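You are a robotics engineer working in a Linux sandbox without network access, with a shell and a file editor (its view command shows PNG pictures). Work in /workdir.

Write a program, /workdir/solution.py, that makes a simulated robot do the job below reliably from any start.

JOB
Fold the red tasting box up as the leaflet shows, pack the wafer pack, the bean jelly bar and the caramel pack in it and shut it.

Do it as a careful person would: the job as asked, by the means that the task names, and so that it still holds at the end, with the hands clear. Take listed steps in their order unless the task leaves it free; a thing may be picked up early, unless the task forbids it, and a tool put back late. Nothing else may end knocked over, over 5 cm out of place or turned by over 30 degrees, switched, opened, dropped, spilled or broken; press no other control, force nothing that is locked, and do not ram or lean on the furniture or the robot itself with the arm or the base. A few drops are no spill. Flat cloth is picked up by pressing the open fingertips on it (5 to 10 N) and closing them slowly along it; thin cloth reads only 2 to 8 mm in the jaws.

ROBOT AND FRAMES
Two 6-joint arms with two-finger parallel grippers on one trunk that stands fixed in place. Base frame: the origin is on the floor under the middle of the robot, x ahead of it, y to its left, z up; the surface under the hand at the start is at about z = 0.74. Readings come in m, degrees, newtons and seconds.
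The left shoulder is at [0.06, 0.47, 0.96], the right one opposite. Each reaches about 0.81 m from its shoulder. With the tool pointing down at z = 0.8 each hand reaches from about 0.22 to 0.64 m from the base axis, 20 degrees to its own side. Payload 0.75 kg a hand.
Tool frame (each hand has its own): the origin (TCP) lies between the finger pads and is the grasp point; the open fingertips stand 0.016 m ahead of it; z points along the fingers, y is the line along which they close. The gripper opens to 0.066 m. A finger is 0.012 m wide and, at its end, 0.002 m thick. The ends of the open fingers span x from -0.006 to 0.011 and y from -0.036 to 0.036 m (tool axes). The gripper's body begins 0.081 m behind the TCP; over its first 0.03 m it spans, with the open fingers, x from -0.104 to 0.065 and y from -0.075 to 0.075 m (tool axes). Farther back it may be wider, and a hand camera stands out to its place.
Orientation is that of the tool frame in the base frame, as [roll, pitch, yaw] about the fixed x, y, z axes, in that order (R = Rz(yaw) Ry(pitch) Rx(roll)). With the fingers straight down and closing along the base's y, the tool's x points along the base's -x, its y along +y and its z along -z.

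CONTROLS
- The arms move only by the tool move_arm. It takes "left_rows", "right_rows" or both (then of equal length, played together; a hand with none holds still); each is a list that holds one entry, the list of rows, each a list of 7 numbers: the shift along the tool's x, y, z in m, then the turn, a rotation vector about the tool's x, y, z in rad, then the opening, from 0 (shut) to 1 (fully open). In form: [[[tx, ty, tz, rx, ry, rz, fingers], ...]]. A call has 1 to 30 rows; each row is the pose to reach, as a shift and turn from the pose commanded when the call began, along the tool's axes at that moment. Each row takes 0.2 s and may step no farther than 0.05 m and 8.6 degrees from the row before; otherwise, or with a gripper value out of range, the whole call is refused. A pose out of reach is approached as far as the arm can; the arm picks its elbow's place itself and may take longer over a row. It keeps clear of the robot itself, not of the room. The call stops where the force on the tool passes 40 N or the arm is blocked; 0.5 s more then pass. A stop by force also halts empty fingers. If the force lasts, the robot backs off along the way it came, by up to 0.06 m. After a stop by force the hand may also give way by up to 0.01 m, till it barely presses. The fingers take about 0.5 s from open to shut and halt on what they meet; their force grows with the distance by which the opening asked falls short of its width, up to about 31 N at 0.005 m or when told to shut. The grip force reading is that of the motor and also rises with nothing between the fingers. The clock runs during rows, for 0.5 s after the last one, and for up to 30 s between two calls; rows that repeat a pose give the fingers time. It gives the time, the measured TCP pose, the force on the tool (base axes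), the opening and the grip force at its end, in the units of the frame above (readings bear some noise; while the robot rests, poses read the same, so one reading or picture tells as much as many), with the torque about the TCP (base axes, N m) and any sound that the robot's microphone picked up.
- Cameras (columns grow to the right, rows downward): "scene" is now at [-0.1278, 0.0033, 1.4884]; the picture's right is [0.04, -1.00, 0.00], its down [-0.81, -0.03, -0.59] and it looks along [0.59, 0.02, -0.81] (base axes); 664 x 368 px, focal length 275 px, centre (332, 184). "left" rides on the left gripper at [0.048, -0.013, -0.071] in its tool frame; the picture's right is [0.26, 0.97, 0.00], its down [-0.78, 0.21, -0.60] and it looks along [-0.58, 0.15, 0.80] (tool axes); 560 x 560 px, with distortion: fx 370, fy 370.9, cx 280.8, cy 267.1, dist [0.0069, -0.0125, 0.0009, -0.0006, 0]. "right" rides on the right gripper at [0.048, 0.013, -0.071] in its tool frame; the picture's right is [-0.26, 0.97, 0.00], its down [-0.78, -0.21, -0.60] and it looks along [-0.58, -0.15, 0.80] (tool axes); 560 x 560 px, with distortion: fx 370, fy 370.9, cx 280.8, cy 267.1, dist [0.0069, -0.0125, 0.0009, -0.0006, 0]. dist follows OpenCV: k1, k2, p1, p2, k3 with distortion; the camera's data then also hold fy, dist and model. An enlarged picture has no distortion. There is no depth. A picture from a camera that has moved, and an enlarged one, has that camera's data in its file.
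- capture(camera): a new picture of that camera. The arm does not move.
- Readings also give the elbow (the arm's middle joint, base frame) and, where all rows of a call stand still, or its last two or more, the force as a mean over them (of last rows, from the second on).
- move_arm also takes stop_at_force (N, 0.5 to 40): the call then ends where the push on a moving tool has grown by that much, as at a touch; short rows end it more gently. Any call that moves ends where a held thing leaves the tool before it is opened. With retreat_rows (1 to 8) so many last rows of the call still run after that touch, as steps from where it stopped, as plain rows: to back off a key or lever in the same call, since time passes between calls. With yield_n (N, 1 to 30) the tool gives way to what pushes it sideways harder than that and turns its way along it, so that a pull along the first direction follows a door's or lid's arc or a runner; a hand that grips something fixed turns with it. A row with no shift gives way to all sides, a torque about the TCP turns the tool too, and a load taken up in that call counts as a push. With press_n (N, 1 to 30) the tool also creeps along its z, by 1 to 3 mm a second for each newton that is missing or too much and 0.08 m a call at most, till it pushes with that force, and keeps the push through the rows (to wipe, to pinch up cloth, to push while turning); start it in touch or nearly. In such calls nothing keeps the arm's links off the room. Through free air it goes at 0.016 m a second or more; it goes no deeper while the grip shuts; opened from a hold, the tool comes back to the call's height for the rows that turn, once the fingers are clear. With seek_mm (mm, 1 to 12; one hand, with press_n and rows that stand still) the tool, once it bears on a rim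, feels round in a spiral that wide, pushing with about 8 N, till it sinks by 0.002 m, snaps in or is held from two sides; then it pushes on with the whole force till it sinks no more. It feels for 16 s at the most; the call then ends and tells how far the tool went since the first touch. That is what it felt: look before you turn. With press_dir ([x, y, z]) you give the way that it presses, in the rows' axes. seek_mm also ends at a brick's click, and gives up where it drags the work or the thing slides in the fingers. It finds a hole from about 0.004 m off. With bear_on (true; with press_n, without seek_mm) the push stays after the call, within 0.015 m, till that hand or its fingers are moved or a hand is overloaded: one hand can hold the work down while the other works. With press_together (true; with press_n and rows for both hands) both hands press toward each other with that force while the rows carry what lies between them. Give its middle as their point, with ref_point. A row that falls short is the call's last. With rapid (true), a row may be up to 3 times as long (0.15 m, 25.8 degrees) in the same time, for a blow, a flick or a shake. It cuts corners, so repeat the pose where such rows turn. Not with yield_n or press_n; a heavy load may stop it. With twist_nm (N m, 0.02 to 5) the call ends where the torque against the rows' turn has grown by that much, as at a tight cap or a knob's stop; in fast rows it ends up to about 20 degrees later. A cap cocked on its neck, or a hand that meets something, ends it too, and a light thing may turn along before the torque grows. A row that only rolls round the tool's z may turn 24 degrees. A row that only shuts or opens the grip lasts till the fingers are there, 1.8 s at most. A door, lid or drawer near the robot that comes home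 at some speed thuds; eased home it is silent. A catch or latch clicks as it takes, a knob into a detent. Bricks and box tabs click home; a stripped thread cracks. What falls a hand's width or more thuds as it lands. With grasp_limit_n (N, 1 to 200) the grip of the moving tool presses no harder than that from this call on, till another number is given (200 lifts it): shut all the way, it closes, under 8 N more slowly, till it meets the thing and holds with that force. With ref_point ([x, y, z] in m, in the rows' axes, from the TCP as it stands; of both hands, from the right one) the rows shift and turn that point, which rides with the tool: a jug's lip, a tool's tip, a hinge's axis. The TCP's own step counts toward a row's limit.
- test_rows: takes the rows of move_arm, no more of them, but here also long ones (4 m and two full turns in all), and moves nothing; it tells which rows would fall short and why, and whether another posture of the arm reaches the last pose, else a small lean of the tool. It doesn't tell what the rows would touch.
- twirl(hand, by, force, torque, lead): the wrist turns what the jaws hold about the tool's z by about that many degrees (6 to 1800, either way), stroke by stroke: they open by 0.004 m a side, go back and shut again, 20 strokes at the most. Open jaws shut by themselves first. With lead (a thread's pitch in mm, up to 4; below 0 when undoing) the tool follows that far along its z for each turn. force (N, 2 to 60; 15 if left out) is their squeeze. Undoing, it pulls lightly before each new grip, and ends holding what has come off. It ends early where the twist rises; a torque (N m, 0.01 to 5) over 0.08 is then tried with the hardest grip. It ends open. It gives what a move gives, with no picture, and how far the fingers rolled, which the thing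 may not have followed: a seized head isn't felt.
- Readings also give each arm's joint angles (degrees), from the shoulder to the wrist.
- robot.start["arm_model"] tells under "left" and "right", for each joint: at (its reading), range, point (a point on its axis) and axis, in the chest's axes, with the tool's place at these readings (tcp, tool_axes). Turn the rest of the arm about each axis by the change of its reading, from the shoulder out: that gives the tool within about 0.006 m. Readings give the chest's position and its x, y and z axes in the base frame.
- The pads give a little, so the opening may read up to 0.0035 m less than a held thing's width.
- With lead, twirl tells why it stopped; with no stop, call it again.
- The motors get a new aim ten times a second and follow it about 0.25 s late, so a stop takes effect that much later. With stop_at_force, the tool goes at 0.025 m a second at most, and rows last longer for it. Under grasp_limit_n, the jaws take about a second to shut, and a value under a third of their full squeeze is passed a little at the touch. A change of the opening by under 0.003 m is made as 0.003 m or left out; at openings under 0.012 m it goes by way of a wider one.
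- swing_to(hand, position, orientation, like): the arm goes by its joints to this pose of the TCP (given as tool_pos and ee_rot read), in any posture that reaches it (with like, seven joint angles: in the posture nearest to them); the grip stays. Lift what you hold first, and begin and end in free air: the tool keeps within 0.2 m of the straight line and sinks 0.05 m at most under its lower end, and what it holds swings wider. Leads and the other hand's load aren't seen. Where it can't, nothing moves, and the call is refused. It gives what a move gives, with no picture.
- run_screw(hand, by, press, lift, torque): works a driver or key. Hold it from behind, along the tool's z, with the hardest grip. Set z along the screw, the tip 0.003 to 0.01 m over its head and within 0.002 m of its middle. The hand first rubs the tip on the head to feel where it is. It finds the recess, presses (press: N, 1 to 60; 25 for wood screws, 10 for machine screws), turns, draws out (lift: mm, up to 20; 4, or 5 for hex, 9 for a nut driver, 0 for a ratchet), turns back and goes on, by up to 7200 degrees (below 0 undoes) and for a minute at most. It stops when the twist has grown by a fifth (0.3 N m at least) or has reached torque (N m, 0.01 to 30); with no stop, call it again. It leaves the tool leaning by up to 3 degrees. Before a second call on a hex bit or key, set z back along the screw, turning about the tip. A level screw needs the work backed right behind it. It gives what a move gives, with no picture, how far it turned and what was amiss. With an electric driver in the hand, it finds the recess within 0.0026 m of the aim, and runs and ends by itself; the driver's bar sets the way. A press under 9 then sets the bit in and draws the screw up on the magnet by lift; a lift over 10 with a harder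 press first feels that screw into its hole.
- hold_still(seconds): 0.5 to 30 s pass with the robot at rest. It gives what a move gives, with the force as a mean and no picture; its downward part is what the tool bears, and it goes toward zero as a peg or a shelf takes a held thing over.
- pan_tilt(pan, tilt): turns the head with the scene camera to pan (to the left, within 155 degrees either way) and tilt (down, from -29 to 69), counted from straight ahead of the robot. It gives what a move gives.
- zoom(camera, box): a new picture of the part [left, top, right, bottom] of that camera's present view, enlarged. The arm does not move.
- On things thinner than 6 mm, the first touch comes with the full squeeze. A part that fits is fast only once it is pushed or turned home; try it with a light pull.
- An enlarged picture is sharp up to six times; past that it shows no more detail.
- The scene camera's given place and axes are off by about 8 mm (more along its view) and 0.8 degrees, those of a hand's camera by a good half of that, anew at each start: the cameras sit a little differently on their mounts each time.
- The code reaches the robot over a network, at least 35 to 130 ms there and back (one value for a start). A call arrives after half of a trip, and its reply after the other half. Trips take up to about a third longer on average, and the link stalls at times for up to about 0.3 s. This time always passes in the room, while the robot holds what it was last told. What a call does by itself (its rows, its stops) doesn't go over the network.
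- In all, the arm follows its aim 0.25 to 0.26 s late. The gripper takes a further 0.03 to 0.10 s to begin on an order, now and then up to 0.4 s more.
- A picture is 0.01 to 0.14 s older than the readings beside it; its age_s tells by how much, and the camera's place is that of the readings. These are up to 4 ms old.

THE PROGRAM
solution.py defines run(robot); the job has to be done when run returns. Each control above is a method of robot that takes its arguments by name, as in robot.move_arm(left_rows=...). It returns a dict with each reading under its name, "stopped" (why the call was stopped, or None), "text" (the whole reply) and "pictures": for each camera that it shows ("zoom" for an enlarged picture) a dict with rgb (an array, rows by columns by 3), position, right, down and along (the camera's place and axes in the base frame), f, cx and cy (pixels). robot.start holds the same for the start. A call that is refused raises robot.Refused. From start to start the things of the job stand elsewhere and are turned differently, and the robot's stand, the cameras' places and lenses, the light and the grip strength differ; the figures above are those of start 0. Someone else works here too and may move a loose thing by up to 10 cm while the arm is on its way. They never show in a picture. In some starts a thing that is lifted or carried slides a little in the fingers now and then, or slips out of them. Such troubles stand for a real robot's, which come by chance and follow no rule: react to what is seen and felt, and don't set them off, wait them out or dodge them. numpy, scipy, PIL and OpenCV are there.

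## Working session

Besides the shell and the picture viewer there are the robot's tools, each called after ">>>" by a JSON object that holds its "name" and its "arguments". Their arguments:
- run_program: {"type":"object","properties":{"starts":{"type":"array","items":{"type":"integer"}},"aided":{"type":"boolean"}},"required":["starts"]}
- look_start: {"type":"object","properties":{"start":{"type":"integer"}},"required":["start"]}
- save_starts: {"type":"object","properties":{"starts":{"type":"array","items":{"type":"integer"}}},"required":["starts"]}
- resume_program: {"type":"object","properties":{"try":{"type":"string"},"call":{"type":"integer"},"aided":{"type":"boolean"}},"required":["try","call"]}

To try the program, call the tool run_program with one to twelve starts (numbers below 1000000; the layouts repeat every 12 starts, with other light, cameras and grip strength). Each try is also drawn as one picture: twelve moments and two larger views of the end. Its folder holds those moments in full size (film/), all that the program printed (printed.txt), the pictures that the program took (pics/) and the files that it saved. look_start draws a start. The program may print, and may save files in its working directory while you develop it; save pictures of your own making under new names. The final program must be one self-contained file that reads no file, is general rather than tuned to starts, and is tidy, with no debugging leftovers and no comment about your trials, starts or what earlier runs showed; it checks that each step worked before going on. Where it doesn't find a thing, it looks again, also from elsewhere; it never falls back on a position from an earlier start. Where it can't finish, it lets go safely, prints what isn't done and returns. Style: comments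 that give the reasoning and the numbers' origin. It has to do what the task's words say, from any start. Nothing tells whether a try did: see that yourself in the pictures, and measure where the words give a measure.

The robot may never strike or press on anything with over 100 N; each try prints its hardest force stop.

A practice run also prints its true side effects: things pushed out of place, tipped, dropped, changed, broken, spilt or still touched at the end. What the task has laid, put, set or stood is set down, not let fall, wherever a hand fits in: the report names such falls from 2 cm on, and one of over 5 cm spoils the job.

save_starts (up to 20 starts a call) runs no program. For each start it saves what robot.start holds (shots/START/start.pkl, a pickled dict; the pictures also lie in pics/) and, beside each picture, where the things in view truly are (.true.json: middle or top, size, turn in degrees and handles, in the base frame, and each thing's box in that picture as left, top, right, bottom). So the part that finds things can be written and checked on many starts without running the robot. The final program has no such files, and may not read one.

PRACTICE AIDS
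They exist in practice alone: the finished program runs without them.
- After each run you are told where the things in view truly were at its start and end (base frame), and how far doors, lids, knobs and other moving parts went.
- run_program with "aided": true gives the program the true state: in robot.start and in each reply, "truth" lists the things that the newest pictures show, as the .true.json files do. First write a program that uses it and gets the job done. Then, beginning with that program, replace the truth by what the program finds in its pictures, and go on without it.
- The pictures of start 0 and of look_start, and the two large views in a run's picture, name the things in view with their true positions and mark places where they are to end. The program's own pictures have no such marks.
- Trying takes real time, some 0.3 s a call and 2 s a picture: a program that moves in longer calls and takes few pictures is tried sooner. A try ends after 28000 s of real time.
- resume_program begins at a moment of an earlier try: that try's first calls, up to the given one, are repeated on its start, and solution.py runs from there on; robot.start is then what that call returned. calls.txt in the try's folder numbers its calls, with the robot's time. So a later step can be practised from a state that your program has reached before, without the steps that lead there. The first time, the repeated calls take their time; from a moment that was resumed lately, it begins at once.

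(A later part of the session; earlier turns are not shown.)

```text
truly, at the end (base frame, m): red tasting box middle [0.372, -0.001, 0.741], turned 0.0 degrees; red tasting box inside top [0.372, 0.001, 0.743], turned 0.0 degrees; bean jelly bar middle [0.376, 0.009, 0.753], turned 91.0 degrees; short divider middle [0.307, -0.47, 0.762], turned -90.0 degrees; short divider middle [0.343, -0.47, 0.762], turned -90.0 degrees; short divider middle [0.379, -0.47, 0.762], turned -90.0 degrees; short divider stand middle [0.343, -0.47, 0.748], turned -90.0 degrees; clear cover middle [0.52, -0.47, 0.775], turned -90.0 degrees; long divider middle [0.317, -0.76, 0.762], turned -90.0 degrees; long divider middle [0.353, -0.76, 0.762], turned -90.0 degrees; long divider stand middle [0.335, -0.76, 0.748], turned -90.0 degrees; red tasting box wall top middle [0.372, -0.079, 0.791], turned to 80.6 degrees (shut 90.0, open 0.0); red tasting box left front ear middle [0.31, -0.079, 0.766], turned to 89.6 degrees (shut 90.0, open 0.0); red tasting box front wall middle [0.372, -0.082, 0.766], turned to 89.5 degrees (shut 90.0, open 0.0); wooden gift tray middle [0.5, -0.76, 0.757], turned -90.0 degrees; red tasting box inner wall middle [0.372, -0.075, 0.767], turned to 98.4 degrees (shut 90.0, open 0.0)
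truly, parts that move: red tasting box left back ear turns from 90 (shut) to 0 (open) degrees: 0 at the start, -53.2 to 146.5 on the way, 89.4 at the end; red tasting box left lid wing turns from 90 (shut) to 0 (open) degrees: 0 at the start, 0 to 157 on the way, 89.2 at the end; red tasting box back wall turns from 90 (shut) to 0 (open) degrees: -0 at the start, -2 to 90.5 on the way, 87.6 at the end; red tasting box lid turns from 90 (shut) to 0 (open) degrees: 0 at the start, -2 to 94.9 on the way, 94.9 at the end; red tasting box left side turns from 90 (shut) to 0 (open) degrees: 0 at the start, 0 to 153 on the way, 89.7 at the end; red tasting box left front ear turns from 90 (shut) to 0 (open) degrees: -0 at the start, -53.3 to 144.5 on the way, 89.6 at the end; red tasting box front wall turns from 90 (shut) to 0 (open) degrees: -0 at the start, -0.1 to 90.6 on the way, 89.5 at the end; red tasting box wall top turns from 90 (shut) to 0 (open) degrees: -0 at the start, -0.1 to 97.4 on the way, 80.6 at the end
The box is folded, packed and shut.
extra: {}

start 234: the program ran to its end; ended at 1045 s after 536 calls; force stops 0; side effects: none; picture: runs/073_start234/film.png
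truly, at the start (base frame, m): red tasting box middle [0.391, 0.013, 0.741], turned -5.0 degrees; wafer pack middle [0.537, -0.281, 0.75], turned 23.0 degrees; red tasting box inside top [0.391, 0.015, 0.743], turned -5.0 degrees; bean jelly bar middle [0.369, -0.228, 0.75], turned -17.0 degrees; caramel pack middle [0.39, 0.424, 0.749], turned 25.0 degrees; red tasting box left back ear middle [0.284, 0.128, 0.741], turned to 0.0 degrees (shut 90.0, open 0.0); red tasting box back wall middle [0.399, 0.119, 0.741], turned to -0.0 degrees (shut 90.0, open 0.0); red tasting box inner wall middle [0.378, -0.148, 0.741], turned to 0.0 degrees (shut 90.0, open 0.0); red tasting box wall top middle [0.38, -0.121, 0.741], turned to -0.0 degrees (shut 90.0, open 0.0); red tasting box front wall middle [0.382, -0.093, 0.741], turned to -0.0 degrees (shut 90.0, open 0.0); red tasting box left side middle [0.275, 0.023, 0.741], turned to 0.0 degrees (shut 90.0, open 0.0); red tasting box left front ear middle [0.266, -0.085, 0.741], turned to -0.0 degrees (shut 90.0, open 0.0); red tasting box left lid wing middle [0.303, 0.231, 0.741], turned to 0.0 degrees (shut 90.0, open 0.0); red tasting box lid middle [0.408, 0.22, 0.741], turned to 0.0 degrees (shut 90.0, open 0.0); red tasting box right back ear middle [0.515, 0.109, 0.741], turned to 0.0 degrees (shut 90.0, open 0.0); red tasting box right front ear middle [0.498, -0.104, 0.741], turned to -0.0 degrees (shut 90.0, open 0.0)
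truly, at the end (base frame, m): red tasting box middle [0.384, 0.01, 0.741], turned 3.0 degrees; red tasting box inside top [0.384, 0.011, 0.743], turned 3.0 degrees; bean jelly bar middle [0.394, 0.014, 0.76], turned 96.0 degrees; short divider middle [0.307, -0.47, 0.762], turned -90.0 degrees; short divider middle [0.343, -0.47, 0.762], turned -90.0 degrees; short divider middle [0.379, -0.47, 0.762], turned -90.0 degrees; short divider stand middle [0.343, -0.47, 0.748], turned -90.0 degrees; clear cover middle [0.52, -0.47, 0.775], turned -90.0 degrees; long divider middle [0.317, -0.76, 0.762], turned -90.0 degrees; long divider middle [0.353, -0.76, 0.762], turned -90.0 degrees; long divider stand middle [0.335, -0.76, 0.748], turned -90.0 degrees; red tasting box wall top middle [0.388, -0.069, 0.791], turned to 80.2 degrees (shut 90.0, open 0.0); red tasting box left front ear middle [0.326, -0.072, 0.766], turned to 89.6 degrees (shut 90.0, open 0.0); wooden gift tray middle [0.5, -0.76, 0.757], turned -90.0 degrees
truly, parts that move: red tasting box left back ear turns from 90 (shut) to 0 (open) degrees: 0 at the start, -46.1 to 146.4 on the way, 89.5 at the end; red tasting box back wall turns from 90 (shut) to 0 (open) degrees: -0 at the start, -2.4 to 90.5 on the way, 88.3 at the end; red tasting box inner wall turns from 90 (shut) to 0 (open) degrees: 0 at the start, 0 to 109.4 on the way, 98.8 at the end; red tasting box wall top turns from 90 (shut) to 0 (open) degrees: -0 at the start, -0.2 to 98 on the way, 80.2 at the end; red tasting box front wall turns from 90 (shut) to 0 (open) degrees: -0 at the start, -0.1 to 90.6 on the way, 89.5 at the end; red tasting box left side turns from 90 (shut) to 0 (open) degrees: 0 at the start, 0 to 151.1 on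 the way, 89.8 at the end; red tasting box left front ear turns from 90 (shut) to 0 (open) degrees: -0 at the start, -46.1 to 147 on the way, 89.6 at the end; red tasting box left lid wing turns from 90 (shut) to 0 (open) degrees: 0 at the start, 0 to 157.3 on the way, 89.7 at the end
put_in: stopped in row 6 (right hand): the held thing left the tool; the commanded pose is now the measured one; looking again
The box is folded, packed and shut.
extra: {'put_in': 5}

start 235: the program ran to its end; ended at 1067 s after 570 calls; force stops 0; side effects: none; picture: runs/073_start235/film.png
truly, at the start (base frame, m): red tasting box middle [0.435, 0.021, 0.741], turned 18.0 degrees; wafer pack middle [0.709, -0.142, 0.75], turned 9.0 degrees; red tasting box inside top [0.434, 0.023, 0.743], turned 18.0 degrees; bean jelly bar middle [0.45, -0.267, 0.75], turned 6.0 degrees; caramel pack middle [0.437, 0.456, 0.749], turned 37.0 degrees; red tasting box lid middle [0.37, 0.218, 0.741], turned to -0.0 degrees (shut 90.0, open 0.0); red tasting box back wall middle [0.401, 0.122, 0.741], turned to -0.0 degrees (shut 90.0, open 0.0); red tasting box left lid wing middle [0.268, 0.188, 0.741], turned to 0.0 degrees (shut 90.0, open 0.0); red tasting box lid flap middle [0.34, 0.31, 0.741], turned to 0.0 degrees (shut 90.0, open 0.0); red tasting box right lid wing middle [0.469, 0.254, 0.741], turned to 0.0 degrees (shut 90.0, open 0.0); red tasting box left back ear middle [0.291, 0.085, 0.741], turned to 0.0 degrees (shut 90.0, open 0.0); red tasting box left front ear middle [0.358, -0.117, 0.741], turned to -0.0 degrees (shut 90.0, open 0.0); red tasting box right back ear middle [0.512, 0.158, 0.741], turned to 0.0 degrees (shut 90.0, open 0.0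); red tasting box left side middle [0.324, -0.015, 0.741], turned to 0.0 degrees (shut 90.0, open 0.0); red tasting box front wall middle [0.468, -0.08, 0.741], turned to -0.0 degrees (shut 90.0, open 0.0); red tasting box wall top middle [0.476, -0.106, 0.741], turned to -0.0 degrees (shut 90.0, open 0.0)
truly, at the end (base frame, m): red tasting box middle [0.41, -0.05, 0.741], turned 15.0 degrees; wafer pack middle [0.709, -0.142, 0.75], turned 9.0 degrees; red tasting box inside top [0.41, -0.048, 0.743], turned 15.0 degrees; bean jelly bar middle [0.45, -0.267, 0.75], turned 6.0 degrees; caramel pack middle [0.437, 0.456, 0.749], turned 37.0 degrees; short divider middle [0.357, -0.47, 0.762], turned -90.0 degrees; short divider middle [0.393, -0.47, 0.762], turned -90.0 degrees; short divider stand middle [0.393, -0.47, 0.748], turned -90.0 degrees; short divider middle [0.429, -0.47, 0.762], turned -90.0 degrees; red tasting box lid flap middle [0.351, 0.171, 0.874], turned to 74.0 degrees (shut 90.0, open 0.0); clear cover middle [0.57, -0.47, 0.775], turned -90.0 degrees; long divider middle [0.367, -0.76, 0.762], turned -90.0 degrees; red tasting box lid middle [0.363, 0.128, 0.802], turned to 36.4 degrees (shut 90.0, open 0.0); long divider middle [0.403, -0.76, 0.762], turned -90.0 degrees; red tasting box right lid wing middle [0.449, 0.14, 0.818], turned to 92.0 degrees (shut 90.0, open 0.0); long divider stand middle [0.385, -0.76, 0.748], turned -90.0 degrees
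truly, parts that move: red tasting box lid turns from 90 (shut) to 0 (open) degrees: -0 at the start, -7.4 to 81 on the way, 36.4 at the end; red tasting box back wall turns from 90 (shut) to 0 (open) degrees: -0 at the start, -2.1 to 18.4 on the way, 8.3 at the end; red tasting box left lid wing turns from 90 (shut) to 0 (open) degrees: 0 at the start, 0 to 153.2 on the way, 88.7 at the end; red tasting box lid flap turns from 90 (shut) to 0 (open) degrees: 0 at the start, -13.9 to 127.5 on the way, 74 at the end; red tasting box right lid wing turns from 90 (shut) to 0 (open) degrees: 0 at the start, 0 to 154.2 on the way, 92 at the end; red tasting box left back ear turns from 90 (shut) to 0 (open) degrees: 0 at the start, -45.7 to 146.3 on the way, 84.2 at the end; red tasting box left front ear turns from 90 (shut) to 0 (open) degrees: -0 at the start, -45.7 to 147 on the way, 89.6 at the end; red tasting box right back ear turns from 90 (shut) to 0 (open) degrees: 0 at the start, -34.7 to 146.8 on the way, 85.1 at the end
raise_back: the box has been moved; looking again
raise_back: the box has been moved; looking again
raise_back: the box has been moved; looking again
raise_back: the box has been moved; looking again
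Stopped: raising the back wall has not worked. Not done: lid and back wall, packing, shutting.
extra: {'shift': 10, 'roll_front': 2, 'raise_back': 5}

start 236: the program ran to its end; ended at 1065 s after 540 calls; force stops 0; side effects: none; picture: runs/073_start236/film.png
truly, at the start (base frame, m): red tasting box middle [0.419, 0.088, 0.741], turned 32.0 degrees; wafer pack middle [0.517, -0.252, 0.75], turned 23.0 degrees; red tasting box inside top [0.418, 0.09, 0.743], turned 32.0 degrees; bean jelly bar middle [0.332, -0.246, 0.75], turned 10.0 degrees; caramel pack middle [0.497, 0.413, 0.749], turned 17.0 degrees; red tasting box left front ear middle [0.378, -0.065, 0.741], turned to -0.0 degrees (shut 90.0, open 0.0); red tasting box back wall middle [0.362, 0.178, 0.741], turned to -0.0 degrees (shut 90.0, open 0.0); red tasting box left back ear middle [0.264, 0.116, 0.741], turned to 0.0 degrees (shut 90.0, open 0.0); red tasting box lid middle [0.308, 0.264, 0.741], turned to -0.0 degrees (shut 90.0, open 0.0); red tasting box left side middle [0.321, 0.026, 0.741], turned to 0.0 degrees (shut 90.0, open 0.0); red tasting box left lid wing middle [0.217, 0.21, 0.741], turned to 0.0 degrees (shut 90.0, open 0.0); red tasting box wall top middle [0.49, -0.025, 0.741], turned to -0.0 degrees (shut 90.0, open 0.0); red tasting box inner wall middle [0.505, -0.049, 0.741], turned to -0.0 degrees (shut 90.0, open 0.0); red tasting box front wall middle [0.476, -0.002, 0.741], turned to -0.0 degrees (shut 90.0, open 0.0); red tasting box right back ear middle [0.461, 0.239, 0.741], turned to 0.0 degrees (shut 90.0, open 0.0); red tasting box right lid wing middle [0.396, 0.323, 0.741], turned to 0.0 degrees (shut 90.0, open 0.0)
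truly, at the end (base frame, m): red tasting box middle [0.394, 0.006, 0.741], turned 1.0 degrees; red tasting box inside top [0.394, 0.008, 0.743], turned 1.0 degrees; bean jelly bar middle [0.395, 0.018, 0.753], turned 91.0 degrees; short divider middle [0.307, -0.47, 0.762], turned -90.0 degrees; short divider middle [0.343, -0.47, 0.762], turned -90.0 degrees; short divider middle [0.379, -0.47, 0.762], turned -90.0 degrees; short divider stand middle [0.343, -0.47, 0.748], turned -90.0 degrees; clear cover middle [0.52, -0.47, 0.775], turned -90.0 degrees; long divider middle [0.317, -0.76, 0.762], turned -90.0 degrees; long divider middle [0.353, -0.76, 0.762], turned -90.0 degrees; long divider stand middle [0.335, -0.76, 0.748], turned -90.0 degrees; wooden gift tray middle [0.5, -0.76, 0.757], turned -90.0 degrees; red tasting box wall top middle [0.396, -0.072, 0.791], turned to 80.4 degrees (shut 90.0, open 0.0); red tasting box left front ear middle [0.334, -0.074, 0.766], turned to 89.6 degrees (shut 90.0, open 0.0)
truly, parts that move: red tasting box left front ear turns from 90 (shut) to 0 (open) degrees: -0 at the start, -36.6 to 142 on the way, 89.6 at the end; red tasting box back wall turns from 90 (shut) to 0 (open) degrees: -0 at the start, -2.2 to 90.5 on the way, 87.6 at the end; red tasting box left back ear turns from 90 (shut) to 0 (open) degrees: 0 at the start, -36.5 to 146.9 on the way, 89.4 at the end; red tasting box lid turns from 90 (shut) to 0 (open) degrees: -0 at the start, -1.8 to 95 on the way, 94.9 at the end; red tasting box left side turns from 90 (shut) to 0 (open) degrees: 0 at the start, 0 to 148.7 on the way, 89.9 at the end; red tasting box left lid wing turns from 90 (shut) to 0 (open) degrees: 0 at the start, 0 to 156.6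 on the way, 89.2 at the end; red tasting box wall top turns from 90 (shut) to 0 (open) degrees: -0 at the start, -0.1 to 97.4 on the way, 80.4 at the end; red tasting box inner wall turns from 90 (shut) to 0 (open) degrees: -0 at the start, -0 to 109.7 on the way, 98.7 at the end
The box is folded, packed and shut.
extra: {'shift': 5, 'fold_side': 7}
```

```bash
cd /workdir; ls runs | tail -20; wc -l src/*
```

```text
065_start213
066_start213
067_start213
068_start213
069_start213
070_start213
071_start213
072_start107
073_start225
073_start226
073_start227
073_start228
073_start229
073_start230
073_start231
073_start232
073_start233
073_start234
073_start235
073_start236
   81 src/00_head.py
  341 src/10_arm.py
  103 src/20_box.py
  503 src/30_sight.py
  119 src/40_calib.py
  188 src/45_bench.py
  381 src/50_fold.py
  181 src/60_pack.py
   92 src/70_run.py
 1989 total
```

```bash
cd /workdir; cat src/00_head* src/70_run*
```

```text
"""Fold the red tasting box from its flat blank, pack three sweets in it and shut it.

The hands lie up to 25 mm from their readings, so they are first calibrated on the
blank itself, whose outline is known. After that every step is the same loop: park
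the hands, measure the box's place and creases in the scene camera, act, measure
again, and repeat the step if it has not taken.

Lengths are in metres in the base frame and in millimetres in the box's frame.
Angles are in degrees, joint angles in radians, forces in newtons.
"""
import copy
import re
from dataclasses import dataclass, field, replace
from itertools import product

import cv2
import numpy as np
from scipy import ndimage
from scipy.optimize import least_squares
from scipy.spatial.transform import Rotation

X, Y, Z = np.eye(3)
MM = 0.001
TABLE = 0.740
HANDS = ("left", "right")


class Hitch(Exception):
    """A step cannot go on: the hands withdraw, and it is tried again after a new look."""


class GiveUp(Exception):
    """The job cannot be finished."""


# ---------------------------------------------------------------- geometry

def unit(v):
    return np.asarray(v, float) / np.linalg.norm(v)


def rotation(vector):
    return cv2.Rodrigues(np.asarray(vector, float))[0]


def rotation_vector(R):
    return Rotation.from_matrix(R).as_rotvec()


def turned(axis, degrees):
    return rotation(np.asarray(axis) * np.radians(degrees))


def toward(a, b, degrees):
    """The direction a, swung by that angle toward the direction b at right angles to it."""
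    return a * np.cos(np.radians(degrees)) + b * np.sin(np.radians(degrees))


def tool(z, y):
    """The tool's orientation with the fingers along z, closing as nearly as may be along y."""
    z = unit(z)
    y = unit(y - z * (y @ z))
    return np.column_stack([np.cross(y, z), y, z])


def leaning(camera, lean, up=Z):
    """Fingers down, with the hand's camera on that side and its wrist leaning toward it."""
    z = toward(-up, -camera, lean)
    return tool(z, np.cross(z, camera))


def between(start, end, share):
    return {crease: start[crease] + share * (end[crease] - start[crease]) for crease in end}


def steps(start, end, by):
    """Crease angles on the way from start to end, at most `by` degrees apart."""
    n = 1 + int(max(abs(end[crease] - start[crease]) for crease in end) / by)
    return [between(start, end, i / n) for i in range(1, n + 1)]


# ---------------------------------------------------------------- the job

def bring(bench, place, slack):
    """Have the box near a place, from which all the steps' reaches are reckoned."""
    for _ in range(4):
        if bench.box.distance_to(Box(*place)) < slack:
            return
        bench.attempt(shift, place)
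    if bench.box.distance_to(Box(*place)) > 2 * slack:
        raise GiveUp("the box cannot be brought into reach")


def achieve(bench, aim, done, step, *arguments, place=WORK_PLACE, slack=0.016, tries=5):
    """Repeat a step until the scene camera shows that it has taken."""
    for _ in range(tries):
        if done(bench.box):
            return
        bring(bench, place, slack)
        bench.attempt(step, *arguments)
    if not done(bench.box):
        raise GiveUp(aim + " has not worked")


def fold_sides(bench):
    for side, place in (("near side", NEAR_SIDE_PLACE), ("far side", FAR_SIDE_PLACE)):
        achieve(bench, f"folding the {side}", lambda box: box[side] > 80, fold_side, side, place=place, tries=12)


def fold_ears(bench):
    for ear in ("near back ear", "far back ear", "near front ear", "far front ear"):
        achieve(bench, f"folding the {ear}", lambda box: box[ear] > 72, fold_ear, ear)


def fold_front(bench):
    achieve(bench, "raising the front wall", lambda box: box["front"] > 30, raise_front, tries=8)
    achieve(bench, "locking the front wall", lambda box: box["front"] > 80 and bench.rig.clicks >= 2, roll_front)


def fold_lid(bench):
    achieve(bench, "folding the wings and the flap",
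            lambda box: min(box[name] for name in (*WINGS, "flap")) >= 50, fold_lid_parts)
    for wing in WINGS:
        achieve(bench, f"setting the {wing} upright", lambda box: box[wing] > 85, overbend_wing, wing)
    achieve(bench, "raising the back wall", lambda box: box["back"] > 25, raise_back)


def pack_sweets(bench):
    # The second round finds all in place, unless one pack has pushed another out.
    for name in 2 * list(SLOTS):
        # A pack that has fallen in is taken up again and set down, if four tries can get at it.
        for tries in range(10):
            if is_packed(bench, name) and (name not in bench.fallen or tries > 4):
                break
            bring(bench, WORK_PLACE, 0.03)
            bench.attempt(put_in, name)
        else:
            raise GiveUp(f"packing the {name} has not worked")
        bench.fallen.discard(name)


def shut_lid(bench):
    achieve(bench, "shutting the lid", lambda box: box["back"] + box["lid"] > 174, shut, slack=0.03)


STAGES = {"sides": fold_sides, "ears": fold_ears, "front wall": fold_front, "lid and back wall": fold_lid,
          "packing": pack_sweets, "shutting": shut_lid}


def set_up(rig):
    for hand in HANDS:
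        rig.park(hand)
    eye = Eye(rig)
    for _ in range(3):
        try:
            bench = Bench(rig, eye, calibrate(rig, eye))
            bench.look()
            return bench
        except Hitch as hitch:
            print(f"{hitch}; looking again")
    raise GiveUp("the hands cannot be calibrated on the blank")


def run(robot):
    rig, to_do = Rig(robot), dict(STAGES)
    try:
        bench = set_up(rig)
        for name, stage in STAGES.items():
            stage(bench)
            del to_do[name]
        print("The box is folded, packed and shut.")
    except (GiveUp, Hitch) as reason:
        print(f"Stopped: {reason}. Not done: {', '.join(to_do)}.")
```

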